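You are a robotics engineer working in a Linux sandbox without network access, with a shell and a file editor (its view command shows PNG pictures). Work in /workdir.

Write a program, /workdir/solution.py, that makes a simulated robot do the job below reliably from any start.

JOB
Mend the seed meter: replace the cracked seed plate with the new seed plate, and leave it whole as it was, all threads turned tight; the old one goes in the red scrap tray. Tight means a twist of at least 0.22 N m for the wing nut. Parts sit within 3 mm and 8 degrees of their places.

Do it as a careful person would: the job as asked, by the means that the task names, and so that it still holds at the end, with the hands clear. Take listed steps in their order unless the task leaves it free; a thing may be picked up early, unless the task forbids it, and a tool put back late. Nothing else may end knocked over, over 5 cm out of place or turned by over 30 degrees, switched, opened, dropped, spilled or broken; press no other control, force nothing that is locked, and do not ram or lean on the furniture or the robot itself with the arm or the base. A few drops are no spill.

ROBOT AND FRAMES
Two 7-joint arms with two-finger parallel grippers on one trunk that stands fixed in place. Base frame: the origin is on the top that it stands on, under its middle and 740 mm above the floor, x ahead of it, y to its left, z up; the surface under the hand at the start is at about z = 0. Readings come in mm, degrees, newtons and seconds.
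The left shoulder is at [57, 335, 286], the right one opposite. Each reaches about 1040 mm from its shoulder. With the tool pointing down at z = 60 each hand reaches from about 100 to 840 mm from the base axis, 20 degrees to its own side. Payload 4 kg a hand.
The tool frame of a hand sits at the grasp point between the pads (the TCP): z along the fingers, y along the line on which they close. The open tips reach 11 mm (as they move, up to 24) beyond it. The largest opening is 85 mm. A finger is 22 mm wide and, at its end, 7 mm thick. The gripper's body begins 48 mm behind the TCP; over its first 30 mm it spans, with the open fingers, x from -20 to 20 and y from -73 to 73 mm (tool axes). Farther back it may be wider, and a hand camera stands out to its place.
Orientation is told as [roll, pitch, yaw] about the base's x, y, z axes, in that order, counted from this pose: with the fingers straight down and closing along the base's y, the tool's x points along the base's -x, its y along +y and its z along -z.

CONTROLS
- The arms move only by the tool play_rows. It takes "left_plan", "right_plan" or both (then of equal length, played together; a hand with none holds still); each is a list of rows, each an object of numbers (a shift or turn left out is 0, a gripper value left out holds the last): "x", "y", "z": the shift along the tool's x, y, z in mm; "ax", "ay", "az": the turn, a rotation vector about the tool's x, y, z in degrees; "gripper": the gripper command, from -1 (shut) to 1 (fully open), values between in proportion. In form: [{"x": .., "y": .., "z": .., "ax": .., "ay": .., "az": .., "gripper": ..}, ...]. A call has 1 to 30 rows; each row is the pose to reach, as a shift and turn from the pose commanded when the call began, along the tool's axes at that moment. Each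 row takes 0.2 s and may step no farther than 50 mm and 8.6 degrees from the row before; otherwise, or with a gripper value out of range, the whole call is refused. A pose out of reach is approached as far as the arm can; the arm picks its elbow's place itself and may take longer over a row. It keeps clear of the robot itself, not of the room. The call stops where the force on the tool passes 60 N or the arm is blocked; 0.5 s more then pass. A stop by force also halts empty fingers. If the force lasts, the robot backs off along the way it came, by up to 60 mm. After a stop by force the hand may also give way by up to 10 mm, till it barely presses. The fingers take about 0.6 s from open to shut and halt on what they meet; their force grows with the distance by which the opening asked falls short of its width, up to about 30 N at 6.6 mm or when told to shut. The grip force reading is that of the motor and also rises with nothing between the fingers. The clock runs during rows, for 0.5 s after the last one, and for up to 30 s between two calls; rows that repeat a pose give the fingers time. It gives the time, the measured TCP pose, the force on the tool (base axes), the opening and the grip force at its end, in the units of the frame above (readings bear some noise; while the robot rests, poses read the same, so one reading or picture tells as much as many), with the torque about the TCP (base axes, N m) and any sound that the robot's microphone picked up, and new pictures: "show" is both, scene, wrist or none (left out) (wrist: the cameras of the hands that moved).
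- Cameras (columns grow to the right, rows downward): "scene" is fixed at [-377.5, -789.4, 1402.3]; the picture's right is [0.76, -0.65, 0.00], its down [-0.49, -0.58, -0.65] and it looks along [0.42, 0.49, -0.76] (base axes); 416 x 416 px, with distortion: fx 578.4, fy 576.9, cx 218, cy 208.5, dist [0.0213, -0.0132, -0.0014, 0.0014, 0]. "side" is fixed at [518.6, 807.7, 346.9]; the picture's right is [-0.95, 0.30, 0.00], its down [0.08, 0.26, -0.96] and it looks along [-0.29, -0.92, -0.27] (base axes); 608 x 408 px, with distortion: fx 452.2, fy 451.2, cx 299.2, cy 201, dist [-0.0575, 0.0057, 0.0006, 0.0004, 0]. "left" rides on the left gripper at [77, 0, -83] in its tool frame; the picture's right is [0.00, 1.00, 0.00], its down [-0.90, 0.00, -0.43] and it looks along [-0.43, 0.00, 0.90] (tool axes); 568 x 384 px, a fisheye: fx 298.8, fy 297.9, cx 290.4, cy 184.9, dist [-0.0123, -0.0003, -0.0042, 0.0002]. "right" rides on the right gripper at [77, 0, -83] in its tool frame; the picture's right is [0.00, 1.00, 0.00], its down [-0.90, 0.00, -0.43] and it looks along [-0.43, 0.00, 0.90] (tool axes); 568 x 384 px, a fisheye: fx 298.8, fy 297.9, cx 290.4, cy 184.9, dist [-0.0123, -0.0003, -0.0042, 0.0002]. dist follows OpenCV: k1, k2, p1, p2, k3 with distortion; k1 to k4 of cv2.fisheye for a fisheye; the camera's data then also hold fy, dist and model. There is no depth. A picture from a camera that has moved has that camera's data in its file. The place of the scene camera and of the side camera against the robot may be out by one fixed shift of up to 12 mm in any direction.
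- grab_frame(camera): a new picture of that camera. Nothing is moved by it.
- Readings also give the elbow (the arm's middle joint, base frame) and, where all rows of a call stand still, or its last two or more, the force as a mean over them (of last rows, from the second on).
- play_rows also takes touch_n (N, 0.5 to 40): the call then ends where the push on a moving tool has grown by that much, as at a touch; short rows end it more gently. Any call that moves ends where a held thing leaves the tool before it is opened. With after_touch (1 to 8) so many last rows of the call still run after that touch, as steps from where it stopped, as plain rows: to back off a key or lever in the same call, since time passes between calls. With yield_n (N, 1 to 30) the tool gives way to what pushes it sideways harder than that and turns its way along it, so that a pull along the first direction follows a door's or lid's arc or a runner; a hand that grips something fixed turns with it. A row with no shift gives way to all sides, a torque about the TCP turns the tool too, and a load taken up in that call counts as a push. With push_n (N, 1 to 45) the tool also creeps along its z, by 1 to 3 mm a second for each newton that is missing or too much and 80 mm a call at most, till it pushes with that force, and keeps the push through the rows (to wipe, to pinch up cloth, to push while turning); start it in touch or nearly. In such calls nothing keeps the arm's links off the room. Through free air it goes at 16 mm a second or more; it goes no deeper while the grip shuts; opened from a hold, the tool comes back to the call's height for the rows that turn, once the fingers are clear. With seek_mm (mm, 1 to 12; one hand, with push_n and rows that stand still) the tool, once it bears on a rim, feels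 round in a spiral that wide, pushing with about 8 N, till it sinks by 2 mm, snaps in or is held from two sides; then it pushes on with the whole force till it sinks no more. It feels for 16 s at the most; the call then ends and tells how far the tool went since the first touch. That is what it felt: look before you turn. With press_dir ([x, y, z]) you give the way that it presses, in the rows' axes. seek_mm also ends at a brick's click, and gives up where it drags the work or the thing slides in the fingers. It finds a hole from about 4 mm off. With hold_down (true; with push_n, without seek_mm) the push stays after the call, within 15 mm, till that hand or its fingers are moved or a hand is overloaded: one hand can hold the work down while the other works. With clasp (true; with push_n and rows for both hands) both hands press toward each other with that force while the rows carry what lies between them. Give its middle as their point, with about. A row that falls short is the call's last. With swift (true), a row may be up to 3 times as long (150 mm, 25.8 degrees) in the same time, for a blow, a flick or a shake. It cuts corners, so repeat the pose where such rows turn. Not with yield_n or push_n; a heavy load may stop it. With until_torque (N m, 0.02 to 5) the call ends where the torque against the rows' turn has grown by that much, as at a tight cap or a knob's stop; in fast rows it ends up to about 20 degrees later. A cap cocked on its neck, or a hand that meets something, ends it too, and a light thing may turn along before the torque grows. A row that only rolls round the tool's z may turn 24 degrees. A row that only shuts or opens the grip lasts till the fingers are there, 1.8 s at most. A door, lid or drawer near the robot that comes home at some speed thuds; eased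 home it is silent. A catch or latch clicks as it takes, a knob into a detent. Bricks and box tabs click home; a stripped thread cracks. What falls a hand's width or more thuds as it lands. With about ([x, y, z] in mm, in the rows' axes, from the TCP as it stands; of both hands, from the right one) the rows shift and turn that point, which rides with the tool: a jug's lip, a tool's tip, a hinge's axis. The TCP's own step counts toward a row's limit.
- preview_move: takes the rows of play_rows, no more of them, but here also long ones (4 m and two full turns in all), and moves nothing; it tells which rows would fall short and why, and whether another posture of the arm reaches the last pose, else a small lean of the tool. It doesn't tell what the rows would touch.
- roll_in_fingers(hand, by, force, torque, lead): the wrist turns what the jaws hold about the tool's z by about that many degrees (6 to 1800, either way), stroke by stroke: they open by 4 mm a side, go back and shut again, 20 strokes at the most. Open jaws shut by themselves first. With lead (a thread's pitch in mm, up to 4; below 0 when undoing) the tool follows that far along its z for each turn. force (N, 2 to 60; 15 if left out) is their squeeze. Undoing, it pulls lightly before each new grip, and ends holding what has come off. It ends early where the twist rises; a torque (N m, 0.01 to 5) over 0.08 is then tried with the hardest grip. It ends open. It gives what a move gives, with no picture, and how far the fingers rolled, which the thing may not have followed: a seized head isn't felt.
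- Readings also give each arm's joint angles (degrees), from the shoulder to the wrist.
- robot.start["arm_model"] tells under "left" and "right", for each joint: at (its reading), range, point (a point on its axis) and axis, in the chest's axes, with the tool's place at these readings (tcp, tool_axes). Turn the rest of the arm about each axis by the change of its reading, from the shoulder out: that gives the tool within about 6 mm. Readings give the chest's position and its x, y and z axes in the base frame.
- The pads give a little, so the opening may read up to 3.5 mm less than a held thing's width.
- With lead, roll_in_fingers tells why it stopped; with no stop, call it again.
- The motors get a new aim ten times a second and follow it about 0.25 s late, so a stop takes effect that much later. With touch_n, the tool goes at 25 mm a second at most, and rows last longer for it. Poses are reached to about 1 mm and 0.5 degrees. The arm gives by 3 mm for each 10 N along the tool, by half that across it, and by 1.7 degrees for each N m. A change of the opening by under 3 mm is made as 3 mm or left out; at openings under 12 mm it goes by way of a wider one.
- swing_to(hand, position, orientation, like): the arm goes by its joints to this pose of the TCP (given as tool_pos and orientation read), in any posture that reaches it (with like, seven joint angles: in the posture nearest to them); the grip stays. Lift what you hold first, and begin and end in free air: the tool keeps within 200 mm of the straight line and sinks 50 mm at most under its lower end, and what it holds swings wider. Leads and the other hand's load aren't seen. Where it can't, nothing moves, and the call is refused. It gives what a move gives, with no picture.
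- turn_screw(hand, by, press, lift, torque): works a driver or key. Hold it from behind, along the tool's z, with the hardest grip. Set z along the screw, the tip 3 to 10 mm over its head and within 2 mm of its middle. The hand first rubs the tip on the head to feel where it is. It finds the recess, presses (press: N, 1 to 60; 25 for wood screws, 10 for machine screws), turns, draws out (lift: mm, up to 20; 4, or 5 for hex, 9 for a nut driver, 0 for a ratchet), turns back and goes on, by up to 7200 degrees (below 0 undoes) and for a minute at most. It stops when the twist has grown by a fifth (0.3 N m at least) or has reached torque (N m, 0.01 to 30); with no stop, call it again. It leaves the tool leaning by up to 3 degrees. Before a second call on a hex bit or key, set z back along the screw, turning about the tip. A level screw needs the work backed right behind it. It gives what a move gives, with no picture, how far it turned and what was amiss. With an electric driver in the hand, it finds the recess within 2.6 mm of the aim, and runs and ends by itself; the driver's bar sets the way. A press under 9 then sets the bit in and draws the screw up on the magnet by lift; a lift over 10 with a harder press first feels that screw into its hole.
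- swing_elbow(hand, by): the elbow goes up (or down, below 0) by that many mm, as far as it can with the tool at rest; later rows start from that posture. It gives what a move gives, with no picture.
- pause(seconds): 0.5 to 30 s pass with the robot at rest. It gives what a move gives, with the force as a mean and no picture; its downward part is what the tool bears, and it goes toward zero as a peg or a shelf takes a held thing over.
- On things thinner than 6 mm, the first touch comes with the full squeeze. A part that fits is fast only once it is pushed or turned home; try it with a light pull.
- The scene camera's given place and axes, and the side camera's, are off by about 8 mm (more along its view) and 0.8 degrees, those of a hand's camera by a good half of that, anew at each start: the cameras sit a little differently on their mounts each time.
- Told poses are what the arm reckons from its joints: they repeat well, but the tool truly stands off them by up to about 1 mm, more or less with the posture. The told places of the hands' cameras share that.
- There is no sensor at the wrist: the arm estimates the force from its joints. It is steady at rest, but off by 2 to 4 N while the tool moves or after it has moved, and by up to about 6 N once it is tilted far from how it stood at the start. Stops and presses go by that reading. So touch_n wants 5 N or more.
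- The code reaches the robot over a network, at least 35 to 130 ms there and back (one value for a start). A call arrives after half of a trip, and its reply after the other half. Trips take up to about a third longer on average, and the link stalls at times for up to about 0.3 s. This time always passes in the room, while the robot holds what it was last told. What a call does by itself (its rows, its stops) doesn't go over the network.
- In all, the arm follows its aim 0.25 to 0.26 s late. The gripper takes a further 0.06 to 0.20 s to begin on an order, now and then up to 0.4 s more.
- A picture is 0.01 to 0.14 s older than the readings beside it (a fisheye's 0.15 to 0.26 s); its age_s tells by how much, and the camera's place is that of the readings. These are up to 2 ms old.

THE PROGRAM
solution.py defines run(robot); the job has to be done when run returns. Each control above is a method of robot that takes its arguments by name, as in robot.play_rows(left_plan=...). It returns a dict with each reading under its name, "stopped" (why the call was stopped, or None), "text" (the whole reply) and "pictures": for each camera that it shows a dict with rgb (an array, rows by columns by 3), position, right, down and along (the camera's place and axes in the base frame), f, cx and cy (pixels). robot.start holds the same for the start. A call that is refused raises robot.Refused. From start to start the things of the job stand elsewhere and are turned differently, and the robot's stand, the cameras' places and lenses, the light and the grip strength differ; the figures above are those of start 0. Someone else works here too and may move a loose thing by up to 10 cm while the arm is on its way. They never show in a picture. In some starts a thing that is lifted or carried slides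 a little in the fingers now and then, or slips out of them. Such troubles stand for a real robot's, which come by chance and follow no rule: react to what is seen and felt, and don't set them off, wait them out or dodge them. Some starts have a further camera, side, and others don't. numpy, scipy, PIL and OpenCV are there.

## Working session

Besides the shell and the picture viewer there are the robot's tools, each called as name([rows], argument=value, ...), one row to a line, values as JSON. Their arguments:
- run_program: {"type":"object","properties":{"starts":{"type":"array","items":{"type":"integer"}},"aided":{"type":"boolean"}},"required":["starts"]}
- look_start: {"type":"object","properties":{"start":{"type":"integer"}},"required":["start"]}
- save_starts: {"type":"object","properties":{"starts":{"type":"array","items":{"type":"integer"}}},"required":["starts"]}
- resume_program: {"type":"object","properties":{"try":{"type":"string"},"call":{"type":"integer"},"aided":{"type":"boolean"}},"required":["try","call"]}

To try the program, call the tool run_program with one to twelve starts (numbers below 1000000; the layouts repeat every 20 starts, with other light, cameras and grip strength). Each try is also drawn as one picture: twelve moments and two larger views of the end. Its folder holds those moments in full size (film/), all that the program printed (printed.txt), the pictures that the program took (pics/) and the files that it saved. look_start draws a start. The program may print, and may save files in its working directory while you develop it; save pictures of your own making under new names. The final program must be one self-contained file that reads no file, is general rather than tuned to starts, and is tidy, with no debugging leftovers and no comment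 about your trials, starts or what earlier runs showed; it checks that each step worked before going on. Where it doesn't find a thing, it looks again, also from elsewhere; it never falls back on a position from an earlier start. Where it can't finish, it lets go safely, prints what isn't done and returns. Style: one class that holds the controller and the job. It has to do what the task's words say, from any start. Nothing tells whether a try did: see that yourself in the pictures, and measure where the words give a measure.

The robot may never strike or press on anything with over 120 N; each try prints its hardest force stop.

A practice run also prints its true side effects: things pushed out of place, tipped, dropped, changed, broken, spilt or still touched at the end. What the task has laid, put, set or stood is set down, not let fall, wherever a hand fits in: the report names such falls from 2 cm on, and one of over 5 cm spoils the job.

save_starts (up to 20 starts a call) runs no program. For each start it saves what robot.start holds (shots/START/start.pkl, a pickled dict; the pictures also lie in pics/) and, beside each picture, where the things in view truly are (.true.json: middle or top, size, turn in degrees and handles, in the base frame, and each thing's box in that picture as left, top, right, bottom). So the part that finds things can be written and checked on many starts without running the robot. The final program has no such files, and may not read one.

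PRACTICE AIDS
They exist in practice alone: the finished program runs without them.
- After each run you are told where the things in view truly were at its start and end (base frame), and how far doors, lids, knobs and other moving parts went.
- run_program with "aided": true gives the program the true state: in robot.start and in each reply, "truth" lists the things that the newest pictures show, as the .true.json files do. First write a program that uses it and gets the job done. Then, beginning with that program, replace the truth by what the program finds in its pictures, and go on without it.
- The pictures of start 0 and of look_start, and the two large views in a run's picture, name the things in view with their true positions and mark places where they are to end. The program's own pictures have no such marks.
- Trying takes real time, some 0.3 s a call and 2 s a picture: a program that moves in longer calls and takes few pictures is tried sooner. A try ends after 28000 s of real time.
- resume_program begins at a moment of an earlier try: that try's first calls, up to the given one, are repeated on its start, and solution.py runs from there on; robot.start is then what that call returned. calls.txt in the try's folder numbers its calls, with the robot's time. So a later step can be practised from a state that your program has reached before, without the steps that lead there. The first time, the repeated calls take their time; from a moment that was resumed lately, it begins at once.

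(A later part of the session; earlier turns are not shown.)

```bash
cd /workdir; ls; wc -l src/*.py dev/*.py; cat src/a_geometry.py
```

```text
__pycache__
dev
pics
runs
shots
solution.py
src
start0
v
   155 src/a_geometry.py
   113 src/b_things.py
   252 src/c_vision.py
   694 src/d_job.py
    47 dev/base.py
    13 dev/col.py
    10 dev/crop.py
    14 dev/d1.py
    22 dev/d2.py
    95 dev/dims.py
    50 dev/drops.py
    10 dev/dropset.py
    20 dev/e1.py
    29 dev/e2.py
    27 dev/e3.py
    41 dev/e4.py
    31 dev/e5.py
    27 dev/e6.py
    21 dev/e7.py
    52 dev/e8.py
    56 dev/edge.py
    25 dev/g1.py
    14 dev/g2.py
    43 dev/geo.py
    70 dev/harness.py
    31 dev/lib.py
    14 dev/mont.py
     8 dev/show.py
    17 dev/t1.py
    33 dev/t2.py
  2034 total
"""Mends the seed meter: takes it apart, swaps the seed plate and builds it up again.

Lengths are in mm, angles in degrees, and poses are 4 x 4 matrices in the base frame.
"""
import itertools
import math
from types import SimpleNamespace

import cv2
import numpy as np
from scipy.spatial import ConvexHull
from scipy.spatial.transform import Rotation


# ---------------------------------------------------------------- poses

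def shift(x=0.0, y=0.0, z=0.0):
    pose = np.eye(4)
    pose[:3, 3] = x, y, z
    return pose


def turn(x=0.0, y=0.0, z=0.0):
    """The pose that turns by a rotation vector."""
    pose = np.eye(4)
    pose[:3, :3] = cv2.Rodrigues(np.radians([x, y, z]))[0]
    return pose


def motion(step):
    """The pose for a shift and a rotation vector."""
    return shift(*step[:3]) @ turn(*step[3:])


def inverse(pose):
    return np.linalg.inv(pose)


def between(start, end):
    """The shift and rotation vector from one pose to another, in the axes of the first."""
    step = inverse(start) @ end
    return np.r_[step[:3, 3], Rotation.from_matrix(step[:3, :3]).as_rotvec(degrees=True)]


def nudged(pose, step, axes=np.eye(4)):
    """The pose shifted, and turned about its own origin, along the given axes."""
    frame = axes.copy()
    frame[:3, 3] = pose[:3, 3]
    return frame @ motion(step) @ inverse(frame) @ pose


def at_height(pose, z):
    return shift(z=z - pose[2, 3]) @ pose


def carried(pose, points):
    return points @ pose[:3, :3].T + pose[:3, 3]


def unit(vectors):
    return vectors / (np.linalg.norm(vectors, axis=-1, keepdims=True) + 1e-12)


def wrapped(angle, period=360.0):
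    return (angle + period / 2) % period - period / 2


def yaw_of(pose):
    return math.degrees(math.atan2(pose[1, 0] - pose[0, 1], pose[0, 0] + pose[1, 1]))


def heading_of(tool):
    """The yaw of a tool, told by the line on which its fingers close."""
    return math.degrees(math.atan2(-tool[0, 1], tool[1, 1]))


def tilt_of(pose):
    return math.degrees(math.acos(np.clip(pose[2, 2], -1, 1)))


def tool_pose(position, yaw=0.0, pitch=0.0):
    """A tool pose with the fingers down, leaning by pitch about the line on which they close."""
    return shift(*position) @ turn(z=yaw) @ turn(y=180 + pitch)


# ---------------------------------------------------------------- shapes

def circle(radius, corners=32, centre=(0.0, 0.0)):
    angles = np.arange(corners) * 2 * np.pi / corners
    return radius * np.c_[np.cos(angles), np.sin(angles)] + centre


def rectangle(x0, x1, y0, y1):
    return np.array([[x0, y0], [x1, y0], [x1, y1], [x0, y1]], float)


def loft(*layers, kind='solid', pose=np.eye(4), spacing=2.0):
    """A piece of a shape, from (outline, z) layers.

    A 'solid' is convex, has edges and hides what is behind it. A 'shell' or a 'hole' only has
    edges, and a 'filler' only hides. An edge is a row of point, tangent, the normals of the two
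    faces that meet there, and two flags for shell and hole.
    """
    rings = np.array([carried(pose, np.c_[outline, np.full(len(outline), z)]) for outline, z in layers])
    onward = np.roll(rings, -1, axis=1)
    sides = unit(np.cross((onward - rings)[:-1], np.diff(rings, axis=0))) * (-1 if kind == 'hole' else 1)
    cap = np.broadcast_to(pose[:3, 2], rings[:1].shape)
    faces = np.concatenate([-cap, sides, cap])
    lines = np.concatenate([
        np.concatenate([rings, onward, faces[:-1], faces[1:]], axis=2),
        np.concatenate([rings[:-1], rings[1:], np.roll(sides, 1, axis=1), sides], axis=2),
    ][:1 if kind == 'hole' else 2]).reshape(-1, 12)
    spans = lines[:, 3:6] - lines[:, :3]
    counts = np.maximum(1, np.round(np.linalg.norm(spans, axis=1) / spacing)).astype(int)
    line = np.repeat(np.arange(len(lines)), counts)
    share = np.concatenate([(np.arange(count) + 0.5) / count for count in counts])
    edges = np.c_[lines[line, :3] + share[:, None] * spans[line], unit(spans)[line], lines[line, 6:],
                  np.tile([kind == 'shell', kind == 'hole'], (len(line), 1))]
    hulls = []
    if kind in ('solid', 'filler'):
        hulls = [np.unique(ConvexHull(rings.reshape(-1, 3)).equations.round(4), axis=0)]
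    return SimpleNamespace(edges=edges[:0 if kind == 'filler' else None], hulls=hulls, points=edges[:, :3])


def prism(outline, z0, z1, **options):
    return loft((outline, z0), (outline, z1), **options)


def joined(*pieces):
    return SimpleNamespace(edges=np.vstack([piece.edges for piece in pieces]),
                           hulls=[hull for piece in pieces for hull in piece.hulls],
                           points=np.vstack([piece.points for piece in pieces]))


def first_hit(shape, pose, origin, targets, shrink=0.0):
    """Where the rays from origin enter the shape, as shares of the way to their targets."""
    back = inverse(pose)
    origin, targets = carried(back, origin), carried(back, targets)
    nearest = np.full(len(targets), np.inf)
    for hull in shape.hulls:
        start = hull[:, :3] @ origin + hull[:, 3] + shrink
        fall = (origin - targets) @ hull[:, :3].T + 1e-9
        share = start / fall
        enter = np.where(fall > 0, share, -np.inf).max(axis=1)
        leave = np.where(fall < 0, share, np.inf).min(axis=1)
        nearest = np.minimum(nearest, np.where((enter < leave) & (leave > 0), enter, np.inf))
    return nearest


def gap_to(shape, pose, points):
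    """How far at least the nearest of the points is from the shape."""
    points = carried(inverse(pose), points)
    return min((points @ hull[:, :3].T + hull[:, 3]).max(axis=1).min() for hull in shape.hulls)
```

```bash
cd /workdir; cat src/b_things.py
```

```text
# ---------------------------------------------------------------- the things of the job

TRAY_FLOOR = 4.0
THREAD_PITCH = 1.25
THREAD_LENGTH = 8.0


def meter_shape():
    """The bare meter about its axis, with x toward the pins of the brush."""
    return joined(
        prism(rectangle(-100, 100, -94.8, 94.8), 0, 7.5, spacing=5),
        prism(circle(69.9, 96), 27.8, 41.8, kind='shell', spacing=5),
        prism(circle(62.4, 96), 36, 41.8, kind='hole', spacing=5),
        prism(circle(69.9, 24), 27.8, 36, kind='filler', spacing=20),
        prism(rectangle(64.4, 89.2, -27.7, 27.7), 28, 43.9, spacing=4),
        prism(circle(10.4, 6), 36, 54, kind='filler', spacing=20),
        prism(circle(4, 8), 54, 92, kind='filler', spacing=20),
        *[prism(circle(2.9, 8, (77, y)), 44, 56, kind='filler', spacing=20) for y in (-16, 16)])


def tray_shape():
    corner = np.array([[1, 0.91], [0.973, 0.973], [0.91, 1]])
    outline = np.vstack([corner @ turn(z=yaw)[:2, :2].T for yaw in range(0, 360, 90)])
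    return joined(
        loft((86.4 * outline, 0), (88.5 * outline, 25), kind='shell', spacing=6),
        prism(86 * outline, 0, TRAY_FLOOR, kind='filler', spacing=50),
        *[prism(rectangle(83, 86, -84, 84), 0, 24, kind='filler', pose=turn(z=yaw), spacing=50)
          for yaw in range(0, 360, 90)])


def plate_shape():
    """A seed plate: a disc with twelve notches and a boss with a six-sided bore."""
    arc, rim = np.radians(np.linspace(-70, -290, 8)), np.radians(np.linspace(4.6, 25.4, 7)[1:-1])
    tooth = np.vstack([np.c_[58 + 5.1 * np.cos(arc), 5.1 * np.sin(arc)], 60 * np.c_[np.cos(rim), np.sin(rim)]])
    outline = np.vstack([tooth @ turn(z=yaw)[:2, :2].T for yaw in range(0, 360, 30)])
    return joined(
        prism(outline, 0, 5, kind='shell', spacing=5),
        prism(circle(60), 0, 5, kind='filler', spacing=20),
        prism(circle(18.8), 5, 22, spacing=3),
        prism(circle(11.2, 6), 0, 22, kind='hole', spacing=1.5))


def brush_shape():
    """The cut-off brush about the middle between its two holes, with its tongue toward -x."""
    return joined(
        prism(rectangle(-10.85, 10.85, -25.8, 25.8), 0.4, 15.9),
        prism(rectangle(-35.5, -10.5, -19.6, 19.6), 6.9, 15.3),
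        *[prism(circle(3.5, 16, (0, y)), 0.4, 15.9, kind='hole') for y in (-16, 16)])


def cone_shape():
    return joined(
        loft((circle(25.85, 48), 0), (circle(25.85, 48), 12), (circle(4.4, 48), 20), spacing=3),
        prism(circle(4.4, 24), 0, 20, kind='hole'))


def nut_shape():
    """The wing nut, with its wings along x."""
    wing = np.array([[7, 1.7], [19.7, 6.4], [21.9, 17.8], [20.6, 20.8], [12.4, 21.8], [7, 11]])
    return joined(
        loft((circle(9.35), 0), (circle(8.1), 13)),
        prism(circle(4.1, 24), 0, 13, kind='hole'),
        *[prism(wing, -1.9, 1.9, pose=turn(z=yaw) @ turn(x=90), spacing=1.5) for yaw in (0, 180)])


def tip_length(opening):
    """How far the finger tips reach beyond the TCP."""
    return float(np.interp(opening, [17, 36, 52, 70, 85], [24.5, 23.6, 21, 16.5, 11]))


def hand_shape(opening):
    """The fingers, their links and the palm, in the tool frame."""
    tip, inner = tip_length(opening), opening / 2
    layers = [(rectangle(-19, 19, 8, 48 + opening / 4), -75),
              (rectangle(-14, 14, inner + 5, inner + 27), tip - 50),
              (rectangle(-11.3, 11.3, inner, inner + 13), tip - 37),
              (rectangle(-11.3, 11.3, inner, inner + 7.5), tip + 0.3)]
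    return joined(prism(rectangle(-38, 38, -45, 45), -140, -72, kind='filler', spacing=20),
                  *[loft(*layers[i:i + 2], kind='filler', pose=turn(z=yaw), spacing=6)
                    for i in range(3) for yaw in (0, 180)])


def thing(shape, colour, patch, symmetry, **handling):
    """Describes a thing.

    patch: inner radius, outer radius and middle of what it shows of its colour from above.
    symmetry: the turn about its z after which it looks the same, 0 if it is round.
    seat: its pose on the meter. entries: the heights at which its holes meet stud, shaft or pins.
    grips: the tool's yaws on it. floor: the lowest that the finger tips may go on it.
    width: the opening while it is held. room: the opening that passes it.
    """
    return SimpleNamespace(shape=shape, colour=colour, patch=patch, symmetry=symmetry, **handling)


WRIST = joined(prism(rectangle(50, 108, -48, 48), -125, -68, kind='filler', spacing=20),
               prism(circle(50, 12), -340, -140, kind='filler', spacing=30))
ARM_COLUMN = prism(circle(58, 12), 0, 700, kind='filler', spacing=200)
PLATE = dict(shape=plate_shape(), patch=(22, 56, (0, 0, 5)), symmetry=60, seat=shift(z=36), entries=(92, 54),
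             grips=range(0, 360, 60), floor=7.3, width=33.6, room=60)
THINGS = {
    'meter': thing(meter_shape(), 'yellow', (61, 71, (0, 0, 40)), 360),
    'tray': thing(tray_shape(), 'red', (62, 95, (0, 0, 12)), 90),
    'old plate': thing(colour='pale', **PLATE),
    'new plate': thing(colour='green', **PLATE),
    'brush': thing(brush_shape(), 'dark', (0, 22, (-11, 0, 12)), 360, seat=shift(77, 0, 44), entries=(56,),
                   grips=(0, 180), floor=2.5, width=52, room=72),
    'cone': thing(cone_shape(), 'pale', (6, 24, (0, 0, 13)), 0, seat=shift(z=58), entries=(92,),
                  grips=range(0, 360, 30), floor=2, width=52, room=72),
    'nut': thing(nut_shape(), 'yellow', (0, 12, (0, 0, 10)), 180, seat=shift(z=78), entries=(92,),
                 grips=(22.5, 157.5, 202.5, 337.5), floor=3.5, width=17, room=54),
}
```

```bash
cd /workdir; cat src/c_vision.py
```

```text
# ---------------------------------------------------------------- pictures

BENCH_COLOUR = np.array([100.0, 124.0, 150.0])
BENCH_CELL = 4.0
BENCH_GRID = np.stack(np.meshgrid(np.arange(-156, 660, BENCH_CELL), np.arange(-696, 696, BENCH_CELL), [0.0],
                                  indexing='ij'), axis=-1)[:, :, 0]
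RESTING = (5, 5, 0.3, 0.3, 0.3, 8)


def colour_masks(rgb):
    """Sorts the pixels by colour, with the blue bench as the reference for white and brightness."""
    hue, strength, value = cv2.split(cv2.cvtColor(rgb, cv2.COLOR_RGB2HSV))
    bench = (abs(hue - 212) < 22) & (strength > 0.17) & (value > 60)
    if bench.sum() > 2000:
        rgb = (rgb * BENCH_COLOUR / np.median(rgb[bench], axis=0)).astype(np.float32)
        hue, strength, value = cv2.split(cv2.cvtColor(rgb, cv2.COLOR_RGB2HSV))
    masks = {
        'bench': (abs(hue - 212) < 25) & (strength > 0.2) & (value > 70),
        'green': (abs(hue - 132) < 38) & (strength > 0.25) & (value > 35),
        'red': (abs(wrapped(hue - 3)) < 17) & (strength > 0.35) & (value > 50),
        'yellow': (abs(hue - 48) < 26) & (strength > 0.3) & (value > 45),
        'pale': (strength < 0.24) & (value > 120),
        'dark': (strength < 0.35) & (value < 88),
    }
    return {name: mask.astype(np.float32) for name, mask in masks.items()}


def make_view(picture, tool, opening):
    """A hand camera's picture, made ready for matching colours and edges."""
    rgb = cv2.GaussianBlur(picture['rgb'].astype(np.float32), (0, 0), 0.6)
    tone = np.sqrt(rgb * 255)
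    dx, dy = (cv2.Sobel(tone, cv2.CV_32F, *order) / 8 for order in ((1, 0), (0, 1)))
    energy = (dx * dx + dy * dy).sum(axis=2)
    grain = max(2.0, 2.5 * math.sqrt(np.median(energy)))
    lines = np.dstack([(dx * dx - dy * dy).sum(axis=2), (2 * dx * dy).sum(axis=2)])
    told = shift(*picture['position'])
    axes = np.column_stack([picture['right'], picture['down'], picture['along']])
    told[:3, :3] = Rotation.from_matrix(axes).as_matrix()
    return SimpleNamespace(
        rgb=rgb, masks=colour_masks(cv2.GaussianBlur(rgb, (0, 0), 0.8)), grain=grain,
        lines=lines / (energy + 4 * grain ** 2)[..., None], told=told, eye=told,
        tool=tool, fingers=hand_shape(opening), bend=np.r_[np.asarray(picture['dist'])[::-1], 1.0],
        focal=np.array([picture['f'], picture['fy']]), centre=np.array([picture['cx'], picture['cy']]))


def mounted(view, mount):
    """The view with the camera's true seat on the hand."""
    return SimpleNamespace(**{**vars(view), 'eye': view.told @ mount})


def project(view, points):
    local = (points - view.eye[:3, 3]) @ view.eye[:3, :3]
    radius = np.hypot(local[..., 0], local[..., 1]) + 1e-9
    angle = np.minimum(np.arctan2(radius, local[..., 2]), 1.5)
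    scale = angle * np.polyval(view.bend, angle ** 2) / radius
    return local[..., :2] * scale[..., None] * view.focal + view.centre


def in_frame(view, pixels, margin=3):
    height, width = view.rgb.shape[:2]
    inside = ((pixels >= margin) & (pixels < [width - 1 - margin, height - 1 - margin])).all(axis=-1)
    return inside & (np.linalg.norm((pixels - view.centre) / view.focal, axis=-1) < 1.02)


def sample(image, pixels, how=cv2.INTER_LINEAR):
    """The image at a two-dimensional array of pixels."""
    return cv2.remap(image, pixels.astype(np.float32), None, how, borderMode=cv2.BORDER_REPLICATE)


def seen_edges(view, shape, pose, others=()):
    """The shape's edges that the view should show: point, tangent and outward, and which are bold."""
    eye = view.eye[:3, 3]
    edges = shape.edges
    sight = unit(carried(inverse(pose), eye) - edges[:, :3])
    first, second = (edges[:, 6:9] * sight).sum(axis=1), (edges[:, 9:12] * sight).sum(axis=1)
    outline = (first > 0) != (second > 0)
    crease = (np.minimum(first, second) > 0.15) & ((edges[:, 6:9] * edges[:, 9:12]).sum(axis=1) < 0.75)
    keep = (outline | crease) & (abs((edges[:, 3:6] * sight).sum(axis=1)) < 0.95)
    edges, outline, sight = edges[keep], outline[keep], sight[keep]
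    outward = unit(np.cross(edges[:, 3:6], sight))
    outward *= np.sign((outward * (edges[:, 6:9] + edges[:, 9:12])).sum(axis=1, keepdims=True))
    points, beside = carried(pose, edges[:, :3]), carried(pose, edges[:, :3] + outward)
    keep = in_frame(view, project(view, points)) & (first_hit(shape, pose, eye, points, 0.2) > 0.998)
    for other, place in [*others, (view.fingers, view.tool)]:
        keep &= first_hit(other, place, eye, points, 0.3) > 0.995
    free = np.isinf(first_hit(shape, pose, eye, beside)) | (edges[:, 12] > 0)
    bold = ((outline & free) | (edges[:, 13] > 0)) & np.isinf(first_hit(view.fingers, view.tool, eye, beside))
    return np.c_[edges[:, :6], outward][keep], bold[keep]


def edge_pixels(view, edges, pose):
    """Where the edges lie in the picture, and their normals there."""
    pixels = project(view, carried(pose, edges[:, :3]))
    along = unit(project(view, carried(pose, edges[:, :3] + 0.1 * edges[:, 3:6])) - pixels)
    return pixels, along[:, ::-1] * [1, -1]


def match_edges(view, pixels, normals, reach):
    """The best step in colour across each edge within reach: its offset, and how clear it is."""
    offsets = np.arange(-reach - 1, reach + 1.01, 0.5)
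    across = pixels[:, None] + offsets[:, None] * normals[:, None]
    along = (normals[:, ::-1] * [1, -1])[:, None]
    colours = sum(sample(view.rgb, across + k * along, cv2.INTER_CUBIC) for k in (-1, 0, 1)) / 3
    colours *= 8 / np.sqrt(colours.mean(axis=(1, 2), keepdims=True).clip(20))
    steps, offsets = np.linalg.norm(colours[:, 2:] - colours[:, :-2], axis=2), offsets[1:-1]
    peaks = (steps[:, 1:-1] >= steps[:, :-2]) & (steps[:, 1:-1] > steps[:, 2:])
    merit = peaks * np.sqrt(steps[:, 1:-1]) * np.exp(-0.5 * (offsets[1:-1] / reach) ** 2)
    best, row = merit.argmax(axis=1) + 1, np.arange(len(pixels))
    before, step, after = steps[row, best - 1], steps[row, best], steps[row, best + 1]
    finer = np.clip(0.25 * (before - after) / np.minimum(before - 2 * step + after, -1e-6), -0.25, 0.25)
    return offsets[best] + finer, peaks[row, best - 1] * np.clip((step / view.grain - 0.7) / 2, 0, 1)


def fit_edges(scene_at, spread, reaches=(5, 4, 3, 2, 1.5, 1.5)):
    """Finds the numbers, near zero within their spread, at which a model's edges meet those seen.

    scene_at(numbers) lists (view, shape, pose, others). Also gives the share of the bold edges met.
    """
    spread = np.asarray(spread, float)
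    numbers, share = np.zeros(len(spread)), 0.0
    for reach in reaches:
        found = []
        for view, shape, pose, others in scene_at(numbers):
            edges, bold = seen_edges(view, shape, pose, others)
            pixels, normals = edge_pixels(view, edges, pose)
            offsets, clear = match_edges(view, pixels, normals, reach) if len(edges) else np.zeros((2, 0))
            found.append((edges[:, :3], pixels + offsets[:, None] * normals, normals, clear, bold))
        _, targets, normals, clear, bold = map(np.concatenate, zip(*found))
        if bold.sum() < 15:
            return numbers, 0.0

        def misses(trial):
            pixels = [project(view, carried(pose, seen[0]))
                      for (view, _, pose, _), seen in zip(scene_at(trial), found)]
            return ((np.vstack(pixels) - targets) * normals).sum(axis=1)

        miss = misses(numbers)
        slopes = np.column_stack([(misses(numbers + step) - miss) / 0.01 for step in 0.01 * np.eye(len(spread))])
        step = np.zeros(len(spread))
        for scale in np.geomspace(reach, reach / 4, 6):
            weights = clear * np.where(bold, 0.25, 0.1) / (1 + ((miss + slopes @ step) / scale) ** 2)
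            step = -np.linalg.solve(slopes.T @ (weights[:, None] * slopes) + np.diag(spread ** -2.0),
                                    slopes.T @ (weights * miss) + numbers * spread ** -2.0)
        numbers = numbers + step
        share = float(np.mean(((abs(miss + slopes @ step) < 0.7) & (clear > 0.2))[bold]))
    return numbers, share


def colour_share(view, item, edges, pose, offsets=np.zeros((1, 3))):
    """How much of the inside of these edges has the thing's colour, for each offset of the pose."""
    inside = carried(pose, edges[:, :3] - 1.5 * edges[:, 6:9])
    return sample(view.masks[item.colour], project(view, inside + offsets[:, None])).mean(axis=1)


def rough_poses(view, item, poses, offsets, step, others=(), count=5):
    """The few best matches among the poses, each tried at all the offsets, which lie step apart."""
    distance = np.linalg.norm(poses[0][:3, 3] - view.eye[:3, 3])
    lines = cv2.GaussianBlur(view.lines, (0, 0), max(0.7, 0.4 * step * view.focal[0] / distance))
    matches = []
    for pose in poses:
        edges, bold = seen_edges(view, item.shape, pose, others)
        if bold.sum() < 15:
            continue
        edges, bold = edges[::len(edges) // 200 + 1], bold[::len(edges) // 200 + 1]
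        across, down = edge_pixels(view, edges, pose)[1].T
        seen = sample(lines, project(view, carried(pose, edges[:, :3]) + offsets[:, None]))
        agreement = (seen * np.c_[across ** 2 - down ** 2, 2 * across * down]).sum(axis=2)
        scores = np.average(agreement, axis=1, weights=np.where(bold, 1.0, 0.6))
        scores += 0.3 * colour_share(view, item, edges, pose, offsets)
        matches.append((scores.max(), shift(*offsets[scores.argmax()]) @ pose))
    return [pose for _, pose in sorted(matches, key=lambda match: -match[0])[:count]]


def fine_pose(view, item, pose, spread, others=(), axes=np.eye(4), reaches=(4, 3, 2, 1.5, 1.5)):
    """Fits the thing's pose, which may change by about spread along the axes. Gives a merit and the pose."""
    step, share = fit_edges(lambda step: [(view, item.shape, nudged(pose, step, axes), others)], spread, reaches)
    pose = nudged(pose, step, axes)
    edges, bold = seen_edges(view, item.shape, pose, others)
    if bold.sum() < 15:
        return 0.0, pose
    return share * min(1.0, 0.2 + 1.6 * colour_share(view, item, edges[bold], pose)[0]), pose


def best_of(matches):
    return max(matches, key=lambda match: match[0], default=(0.0, None))


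def offset_grid(reach, step, first=(1, 0, 0), second=(0, 1, 0)):
    steps = np.arange(-reach, reach + step / 2, step)
    return (steps[:, None, None] * first + steps[None, :, None] * second).reshape(-1, 3)


def resting_pose(view, item, guess, reach, others=()):
    """Looks for a thing that rests within reach of the guess, turned any way about the vertical."""
    middle = shift(*carried(guess, np.array(item.patch[2], float)))
    round_one = item.symmetry == 0 and tilt_of(guess) < 20
    period = item.symmetry if tilt_of(guess) < 20 else 360
    yaws = [0] if round_one else np.arange(0, period, 4 if item.patch[1] > 50 else 10)
    poses = [middle @ turn(z=yaw) @ inverse(middle) @ guess for yaw in yaws]
    step = max(2.0, reach / 8)
    return best_of(fine_pose(view, item, pose, RESTING, others)
                   for pose in rough_poses(view, item, poses, offset_grid(reach, step), step, others))


def hidden_cells(view, things, margin, height=0.0):
    """The bench's cells, raised by height, that these (shape, pose) hide when grown by the margin."""
    coarse = BENCH_GRID[1::3, 1::3] + [0, 0, height]
    hidden = np.zeros(coarse.shape[:2], np.uint8)
    for shape, pose in things:
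        hits = first_hit(shape, pose, view.eye[:3, 3], coarse.reshape(-1, 3), -margin)
        hidden |= (hits < 1.1).reshape(hidden.shape)
    return cv2.resize(hidden, BENCH_GRID.shape[1::-1], interpolation=cv2.INTER_NEAREST) > 0


def bench_map(view, colour, height=0.0):
    """Which of the bench's cells, raised by height, show this colour, and which are in sight."""
    pixels = project(view, BENCH_GRID + [0, 0, height])
    in_sight = in_frame(view, pixels) & ~hidden_cells(view, [(view.fingers, view.tool)], 2.5, height)
    return (sample(view.masks[colour], pixels) > 0.5) & in_sight, in_sight


def room_map(blocked):
    """The distance of each cell from the blocked ones, below zero inside them. Specks don't count."""
    blocked = cv2.morphologyEx(blocked.astype(np.uint8), cv2.MORPH_OPEN, np.ones((3, 3), np.uint8))
    return BENCH_CELL * (cv2.distanceTransform(1 - blocked, cv2.DIST_L2, 5).clip(0, 1000)
                         - cv2.distanceTransform(blocked, cv2.DIST_L2, 5).clip(0, 1000))


def map_values(cells, points):
    index = np.round((points[..., :2] - BENCH_GRID[0, 0, :2]) / BENCH_CELL).astype(int)
    index = index.clip(0, np.array(cells.shape) - 1)
    return cells[index[..., 0], index[..., 1]]


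def patches(view, item, allowed=True, floor=0.0, count=3):
    """The few places that best show a patch of the thing's colour and size, as upright poses."""
    inner, outer, middle = item.patch
    reach = int((outer + 24) / BENCH_CELL)
    radius = BENCH_CELL * np.hypot(*np.mgrid[-reach:reach + 1, -reach:reach + 1])
    inside, around = (radius >= inner) & (radius <= outer), (radius > outer + 12) & (radius <= outer + 24)
    cells = bench_map(view, item.colour, floor + middle[2])[0] & allowed
    scores = cv2.filter2D(cells.astype(np.float32), -1, inside / inside.sum() - around / around.sum())
    found = []
    for _ in range(count):
        cell = np.unravel_index(scores.argmax(), scores.shape)
        if scores[cell] < 0.25:
            break
        found.append(shift(*(BENCH_GRID[cell] + [-middle[0], 0, floor])))
        scores[np.linalg.norm(BENCH_GRID - BENCH_GRID[cell], axis=2) < outer + 12] = 0
    return found
```

```bash
cd /workdir; sed -n 1,360p src/d_job.py
```

```text
# ---------------------------------------------------------------- the controller and the job

CRUISE = 170.0          # TCP height at which an empty hand passes over the meter
HIGH = 390.0            # TCP height above everything on the bench
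CARRY = 102.0           # height of a carried part's underside
LOOK = 45.0             # how far above a grip the hand takes its last look
STOP_TORQUE = 0.35      # ends a tightening stroke, N m
PROOF_TORQUE = 0.42     # the nut has to bear this, N m
GOOD_MATCH = 0.6
TIME_LIMIT = 1500.0


class SeedMeterJob:
    """A step that goes wrong raises RuntimeError; it is then begun again from a new look."""

    def __init__(self, robot):
        self.robot = robot
        self.state = dict(robot.start)
        self.deadline = self.state['time_s'] + TIME_LIMIT
        self.arms = {hand: self.arm_sizes(hand) for hand in ('left', 'right')}
        self.hand = 'left'
        self.mounts = {}        # each hand camera's true seat, once measured
        self.view = None
        self.places = {}        # where the things were last seen
        self.lost = set()       # things that may no longer be there
        self.held = None
        self.hold = None        # the held part's pose in the tool frame
        self.failed_grips = []
        self.seen_bare = np.zeros(BENCH_GRID.shape[:2], bool)
        self.seen_covered = self.seen_bare.copy()
        self.clutter = room_map(self.seen_covered)

    # ------------------------------------------------------------ the job

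    def run(self):
        steps = [
            ('survey the bench', self.survey),
            ('take off the wing nut', lambda: self.take_off('nut')),
            ('take off the cone', lambda: self.take_off('cone')),
            ('take off the brush', lambda: self.take_off('brush')),
            ('put the cracked plate in the scrap tray', self.scrap_old_plate),
            ('fit the new plate', lambda: self.fit('new plate')),
            ('fit the brush', lambda: self.fit('brush')),
            ('fit the cone', lambda: self.fit('cone')),
            ('put on the wing nut', lambda: self.fit('nut')),
            ('tighten the wing nut', self.tighten_nut),
            ('check the work', self.inspect),
        ]
        for number, (title, step) in enumerate(steps):
            if not self.persist(title, step):
                print('Not done:', ', '.join(title for title, _ in steps[number:]))
                break
        else:
            print('The seed meter is mended.')
        self.deadline = self.state['time_s'] + 120
        self.persist('withdraw the hand', lambda: self.move(self.aloft(self.tool())))

    def persist(self, title, step, attempts=7):
        for _ in range(attempts):
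            try:
                self.free_hand()
                step()
                return True
            except RuntimeError as trouble:
                print(f'{title}: {trouble}')
            except TimeoutError as trouble:
                print(f'{title}: {trouble}')
                break
        return False

    def survey(self):
        """Clears the view, finds the meter, the tray and the new plate, and gauges the camera."""
        for self.hand in ('right', 'left'):
            self.move(at_height(self.tool(), max(HIGH, self.tool()[2, 3])) @ shift(x=20), opening=85)
            if self.hand == 'right':
                self.swing(self.parked())
        self.find('meter')
        overview = self.view
        self.gauge_camera()
        overview = mounted(overview, self.mounts[self.hand])
        for name in ('tray', 'new plate'):
            if not self.spot(overview, name):
                self.find(name)
        self.chart(overview)
        for name in ('old plate', 'brush', 'cone', 'nut'):
            self.places[name] = self.seat(name)
        if not self.track(self.view, 'nut'):
            raise RuntimeError('the wing nut is not seen on the meter')

    def take_off(self, name):
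        self.bring(name, self.parking_goals, self.is_aside)

    def scrap_old_plate(self):
        self.find('tray')
        self.bring('old plate', self.tray_goals, self.is_in_tray)

    def fit(self, name):
        self.bring(name, self.seat_goals, self.is_seated)

    def inspect(self):
        self.find('tray')
        if not (self.spot(self.view, 'old plate') and self.is_in_tray('old plate')):
            self.lost.add('old plate')
            self.bring('old plate', self.tray_goals, self.is_in_tray)
        for name in ('new plate', 'brush', 'cone', 'nut'):
            if not self.track(self.view, name):
                self.find(name)
            if not self.is_seated(name):
                raise RuntimeError(f'the {name} is not in its place')

    # ------------------------------------------------------------ where things belong

    def seat(self, name):
        return self.places['meter'] @ THINGS[name].seat

    def is_seated(self, name):
        """Whether the part is in its place; the nut may still be anywhere on its thread."""
        offset = inverse(self.seat(name)) @ self.places[name]
        highest = THREAD_LENGTH + 3 if name == 'nut' else 2.5
        turned = 0 if name in ('nut', 'cone') else wrapped(yaw_of(offset), THINGS[name].symmetry)
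        return (np.hypot(*offset[:2, 3]) < 2.5 and -3 < offset[2, 3] < highest
                and tilt_of(offset) < 6 and abs(turned) < 8)

    def is_aside(self, name):
        points = carried(self.places[name], THINGS[name].shape.points)
        return all(abs(carried(inverse(self.places[other]), points)[:, :2]).max(axis=1).min() > half
                   for other, half in (('meter', 95), ('tray', 80)))

    def is_in_tray(self, name):
        offset = inverse(self.places['tray']) @ self.places[name]
        return abs(offset[:2, 3]).max() < 30 and offset[2, 3] < TRAY_FLOOR + 4 and tilt_of(offset) < 6

    def seat_goals(self, name):
        """Goals are (pose, cost)."""
        step = 30 if name in ('nut', 'cone') else THINGS[name].symmetry
        return [(self.seat(name) @ turn(z=yaw), 0.0) for yaw in range(0, 360, step)]

    def tray_goals(self, name):
        return [(shift(*carried(self.places['tray'], np.array([x, y, TRAY_FLOOR])))
                 @ turn(z=yaw_of(self.places[name]) + yaw), math.hypot(x, y) / 5)
                for x, y, yaw in itertools.product((-10, 0, 10), (-10, 0, 10), (0, -30, 30, -60, 60))]

    def parking_goals(self, name):
        """Bare spots of bench in the latest picture, near the part and with room for the fingers."""
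        room = room_map(~bench_map(self.view, 'bench')[0])[::3, ::3].ravel()
        spots = BENCH_GRID[::3, ::3].reshape(-1, 3)
        middle = THINGS[name].patch[2][0]
        needed = np.linalg.norm(THINGS[name].shape.points[:, :2] - [middle, 0], axis=1).max() + 8
        costs = (np.linalg.norm(spots - self.places[name][:3, 3], axis=1) / 10
                 + np.maximum(0, needed + 30 - room) / 2 + np.where(room < needed, np.inf, 0))
        goals = []
        for _ in range(8):
            best = costs.argmin()
            if np.isfinite(costs[best]):
                goals += [(shift(*spots[best]) @ turn(z=yaw_of(self.places[name]) + yaw) @ shift(x=-middle),
                           costs[best]) for yaw in (0, -30, 30, -60, 60)]
            costs[np.linalg.norm(spots - spots[best], axis=1) < 40] = np.inf
        return goals

    # ------------------------------------------------------------ moving a part

    def bring(self, name, goals, arrived):
        """Takes the part to one of its goals, and sees that it has arrived."""
        if name in self.lost:
            self.find(name)
        if arrived(name):
            return
        if name == 'nut' and self.is_seated(name):
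            self.unscrew_nut()
            goal = self.best_goal(goals(name))
        else:
            plan = self.approach(name, goals)
            self.grasp(name, plan.pick)
            self.lift(name)
            goal = plan.goal
        self.carry(goal)
        if goal[2, 3] > 2 * TRAY_FLOOR:
            self.insert(goal)
        else:
            self.set_down(goal)
        self.release()
        if not self.track(self.look(), name):
            self.find(name)
        if not arrived(name):
            raise RuntimeError(f'the {name} has not arrived')

    def approach(self, name, goals):
        """Hovers over the part until a new look finds it where the plan expects it."""
        for _ in range(5):
            before = self.places[name]
            if self.view is None or not goals(name):
                self.travel(self.lookout(before))
                self.look()
            plan = self.plan(name, goals(name))
            self.use(plan.hand)
            self.travel(shift(z=LOOK) @ plan.pick, THINGS[name].room)
            if not self.spot(self.look(), name):
                self.find(name)
            change = between(before, self.places[name])
            if np.linalg.norm(change[:3]) < 10 and np.linalg.norm(change[3:]) < 10:
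                plan.pick = self.places[name] @ plan.grip
                return plan
        raise RuntimeError(f'the {name} does not stay where it is seen')

    def grasp(self, name, pick):
        item = THINGS[name]
        self.lost.add(name)
        self.move(shift(z=LOOK - 15) @ pick)
        self.move(pick, pace=5, settle=1, touch_n=8)
        if np.linalg.norm(self.tool()[:3, 3] - pick[:3, 3]) > 2.5:
            self.failed_grips.append(pick)
            raise RuntimeError(f'the fingers met something on the way to the {name}')
        self.grip(0)
        if not -2.5 < self.opening() - item.width < 6:
            raise RuntimeError(f'the fingers missed the {name}')

    def lift(self, name):
        """Measures how the part sits in the fingers, and raises it."""
        view = self.look()
        merit, pose = fine_pose(view, THINGS[name], self.places[name], (2, 2, 0.5, 1, 1, 5), self.others(name))
        self.held, self.hold = name, inverse(view.tool) @ (pose if merit > GOOD_MATCH else self.places[name])
        self.move(shift(z=max(0, CARRY - self.load()[2, 3])) @ self.tool(), pace=15)

    def carry(self, goal):
        self.look_at_load()
        self.move(at_height(goal, CARRY) @ inverse(self.hold), pace=25, settle=2)

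    def set_down(self, goal):
        self.move(shift(z=32) @ goal @ inverse(self.hold), pace=20, settle=2)
        self.look_at_load()
        self.move(shift(z=14) @ goal @ inverse(self.hold), pace=10)
        self.move(shift(z=-2) @ goal @ inverse(self.hold), pace=3, touch_n=6)
        if self.load()[2, 3] > goal[2, 3] + 4:
            raise RuntimeError(f'the {self.held} met something on the way down')

    def insert(self, goal):
        """Lowers the held part on to its stud, shaft or pins."""
        on_meter = inverse(self.places['meter']) @ goal
        home = goal[2, 3] + (THREAD_LENGTH if self.held == 'nut' else 0)
        entries = THINGS[self.held].entries
        for attempt in range(4):
            for entry in entries:
                self.line_up(on_meter, entry + 4)
            self.move(shift(z=home - 2 - self.load()[2, 3]) @ self.tool(), pace=4, touch_n=7)
            if attempt > 0 and self.load()[2, 3] > home + 2.5:
                down = self.tool()[:3, :3].T @ [0, 0, -1]
                self.play([np.zeros(6)] * 2, push_n=9, seek_mm=3, press_dir=down.round(4).tolist())
            if self.load()[2, 3] < home + 2.5:
                return
            entries = entries[-1:]
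            self.move(shift(z=max(0, entries[0] + 5 - self.load()[2, 3])) @ self.tool(), pace=10, settle=2)
        raise RuntimeError(f'the {self.held} does not go home')

    def line_up(self, on_meter, height):
        """Brings the held part over its seat, judging part and meter in the same picture."""
        self.move(shift(z=height - self.load()[2, 3]) @ self.tool(), pace=4, settle=2, touch_n=8)
        for _ in range(4):
            self.look_at_load()
            self.track_meter(self.view)
            goal = at_height(self.places['meter'] @ on_meter, height)
            if self.held in ('nut', 'cone'):
                goal = goal @ turn(z=yaw_of(inverse(goal) @ self.load()))
            error = between(goal, self.load())
            if np.hypot(*error[:2]) < 0.3 and np.linalg.norm(error[3:]) < 0.8:
                return
            self.move(goal @ inverse(self.hold), pace=5, settle=2)

    def release(self):
        name = self.held
        self.places[name] = self.load()
        self.held = None
        self.grip(THINGS[name].room)
        self.move(shift(z=LOOK + 15) @ self.tool(), pace=20, settle=2)

    def free_hand(self):
        """Sets down what the hand still holds after a trouble, and lifts it clear."""
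        if self.held:
            name = self.held
            self.move(shift(z=max(0, CARRY - self.load()[2, 3])) @ self.tool(), pace=15, settle=2)
            self.look_at_load()
            self.places[name] = self.load()
            goal = self.best_goal(self.parking_goals(name))
            self.carry(goal)
            self.set_down(goal)
            self.release()
        elif self.tool()[2, 3] < CRUISE - 5 and self.lost:
            self.grip(max(self.opening() + 12, 54))
            self.move(at_height(self.tool(), CRUISE), pace=20)

    # ------------------------------------------------------------ the wing nut

    def reach_for_nut(self, way):
        """Puts the open fingers round the nut, to turn it clockwise (way 1) or back (way -1)."""
        self.use(min(self.arms, key=lambda hand: self.strain(hand, tool_pose(self.seat('nut')[:3, 3] + [0, 0, 60],
                                                                             self.free_yaw(hand, self.seat('nut'))))
                     + 5 * (hand != self.hand)))
        self.lost.add('nut')
        self.travel(self.lookout(self.seat('nut'), CRUISE), THINGS['nut'].room)
        self.track_meter(self.look())
        if not (self.spot(self.view, 'nut') and self.is_seated('nut')):
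            raise RuntimeError('the wing nut is not seen on the stud')
        self.lost.add('nut')
        nut = self.places['nut']
        position = np.r_[self.places['meter'][:2, 3], nut[2, 3] + THINGS['nut'].floor + tip_length(17)]
        middle = self.free_yaw(self.hand, nut)
        middle += wrapped(yaw_of(nut) - 22.5 * way + 90 - middle, 180)
        self.travel(at_height(tool_pose(position, middle), CRUISE), upright_elbow=True)
        self.twist(-90 * way)
        pick = tool_pose(position, middle + 90 * way)
        self.move(shift(z=LOOK - 15) @ pick, settle=1)
        self.grasp('nut', pick)

    def unscrew_nut(self):
        """Turns the nut back by half turns until it comes away with a light pull."""
        self.reach_for_nut(-1)
        for stroke in range(1, 25):
            start = self.tool()
            self.twist(-180, rise=THREAD_PITCH / 2 + 2, opening=0)
            if abs(self.opening() - THINGS['nut'].width) > 3:
                raise RuntimeError('the fingers lost the wing nut')
            end = self.tool()
            if end[2, 3] - start[2, 3] > 1.9 or stroke * THREAD_PITCH / 2 > THREAD_LENGTH:
                self.move(shift(z=7) @ end, pace=2, touch_n=7)
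                if self.tool()[2, 3] - end[2, 3] > 5.5:
                    break
                self.move(shift(z=2 - self.tool()[2, 3] + end[2, 3]) @ self.tool())
            self.twist(180, rise=-2, opening=THINGS['nut'].room)
        else:
            raise RuntimeError('the wing nut does not come off')
        self.places['nut'] = self.tool() @ inverse(self.tool_grip('nut', 22.5, 0))
        self.lift('nut')
        self.look_at_load()
        self.places['nut'] = self.load()

    def tighten_nut(self):
        """Turns the nut on by half turns until it bears the proof torque."""
        self.reach_for_nut(1)
        depth = max(0.0, self.places['nut'][2, 3] - self.seat('nut')[2, 3]) + 0.5
        for _ in range(20):
            sink = min(depth, THREAD_PITCH / 2)
            depth -= sink
            start, turned = heading_of(self.tool()), 0.0
            for _ in range(8):
                stopped = self.twist(180 - turned, rise=-sink, opening=0, until_torque=STOP_TORQUE)
                if abs(self.opening() - THINGS['nut'].width - 1) > 4:
                    raise RuntimeError('the fingers lost the wing nut')
                if stopped and self.proof_torque() > PROOF_TORQUE:
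                    self.move(at_height(self.tool(), CRUISE), pace=20, settle=2)
                    if not self.track(self.look(), 'nut') or self.places['nut'][2, 3] > self.seat('nut')[2, 3] + 2.5:
                        raise RuntimeError('the wing nut binds before it is down')
                    return
                turned, sink = (start - heading_of(self.tool()) + 60) % 360 - 60, 0.0
                if turned > 165:
                    break
            self.twist(-turned if stopped else -180, opening=THINGS['nut'].room)
        raise RuntimeError('the wing nut does not get tight')

    def proof_torque(self):
        """Turns on a little, and gives the twist that the nut bears until the fingers open."""
        self.play([[0, 0, 0, 0, 0, angle] for angle in (4, 8, 12, 12, 12)])
```

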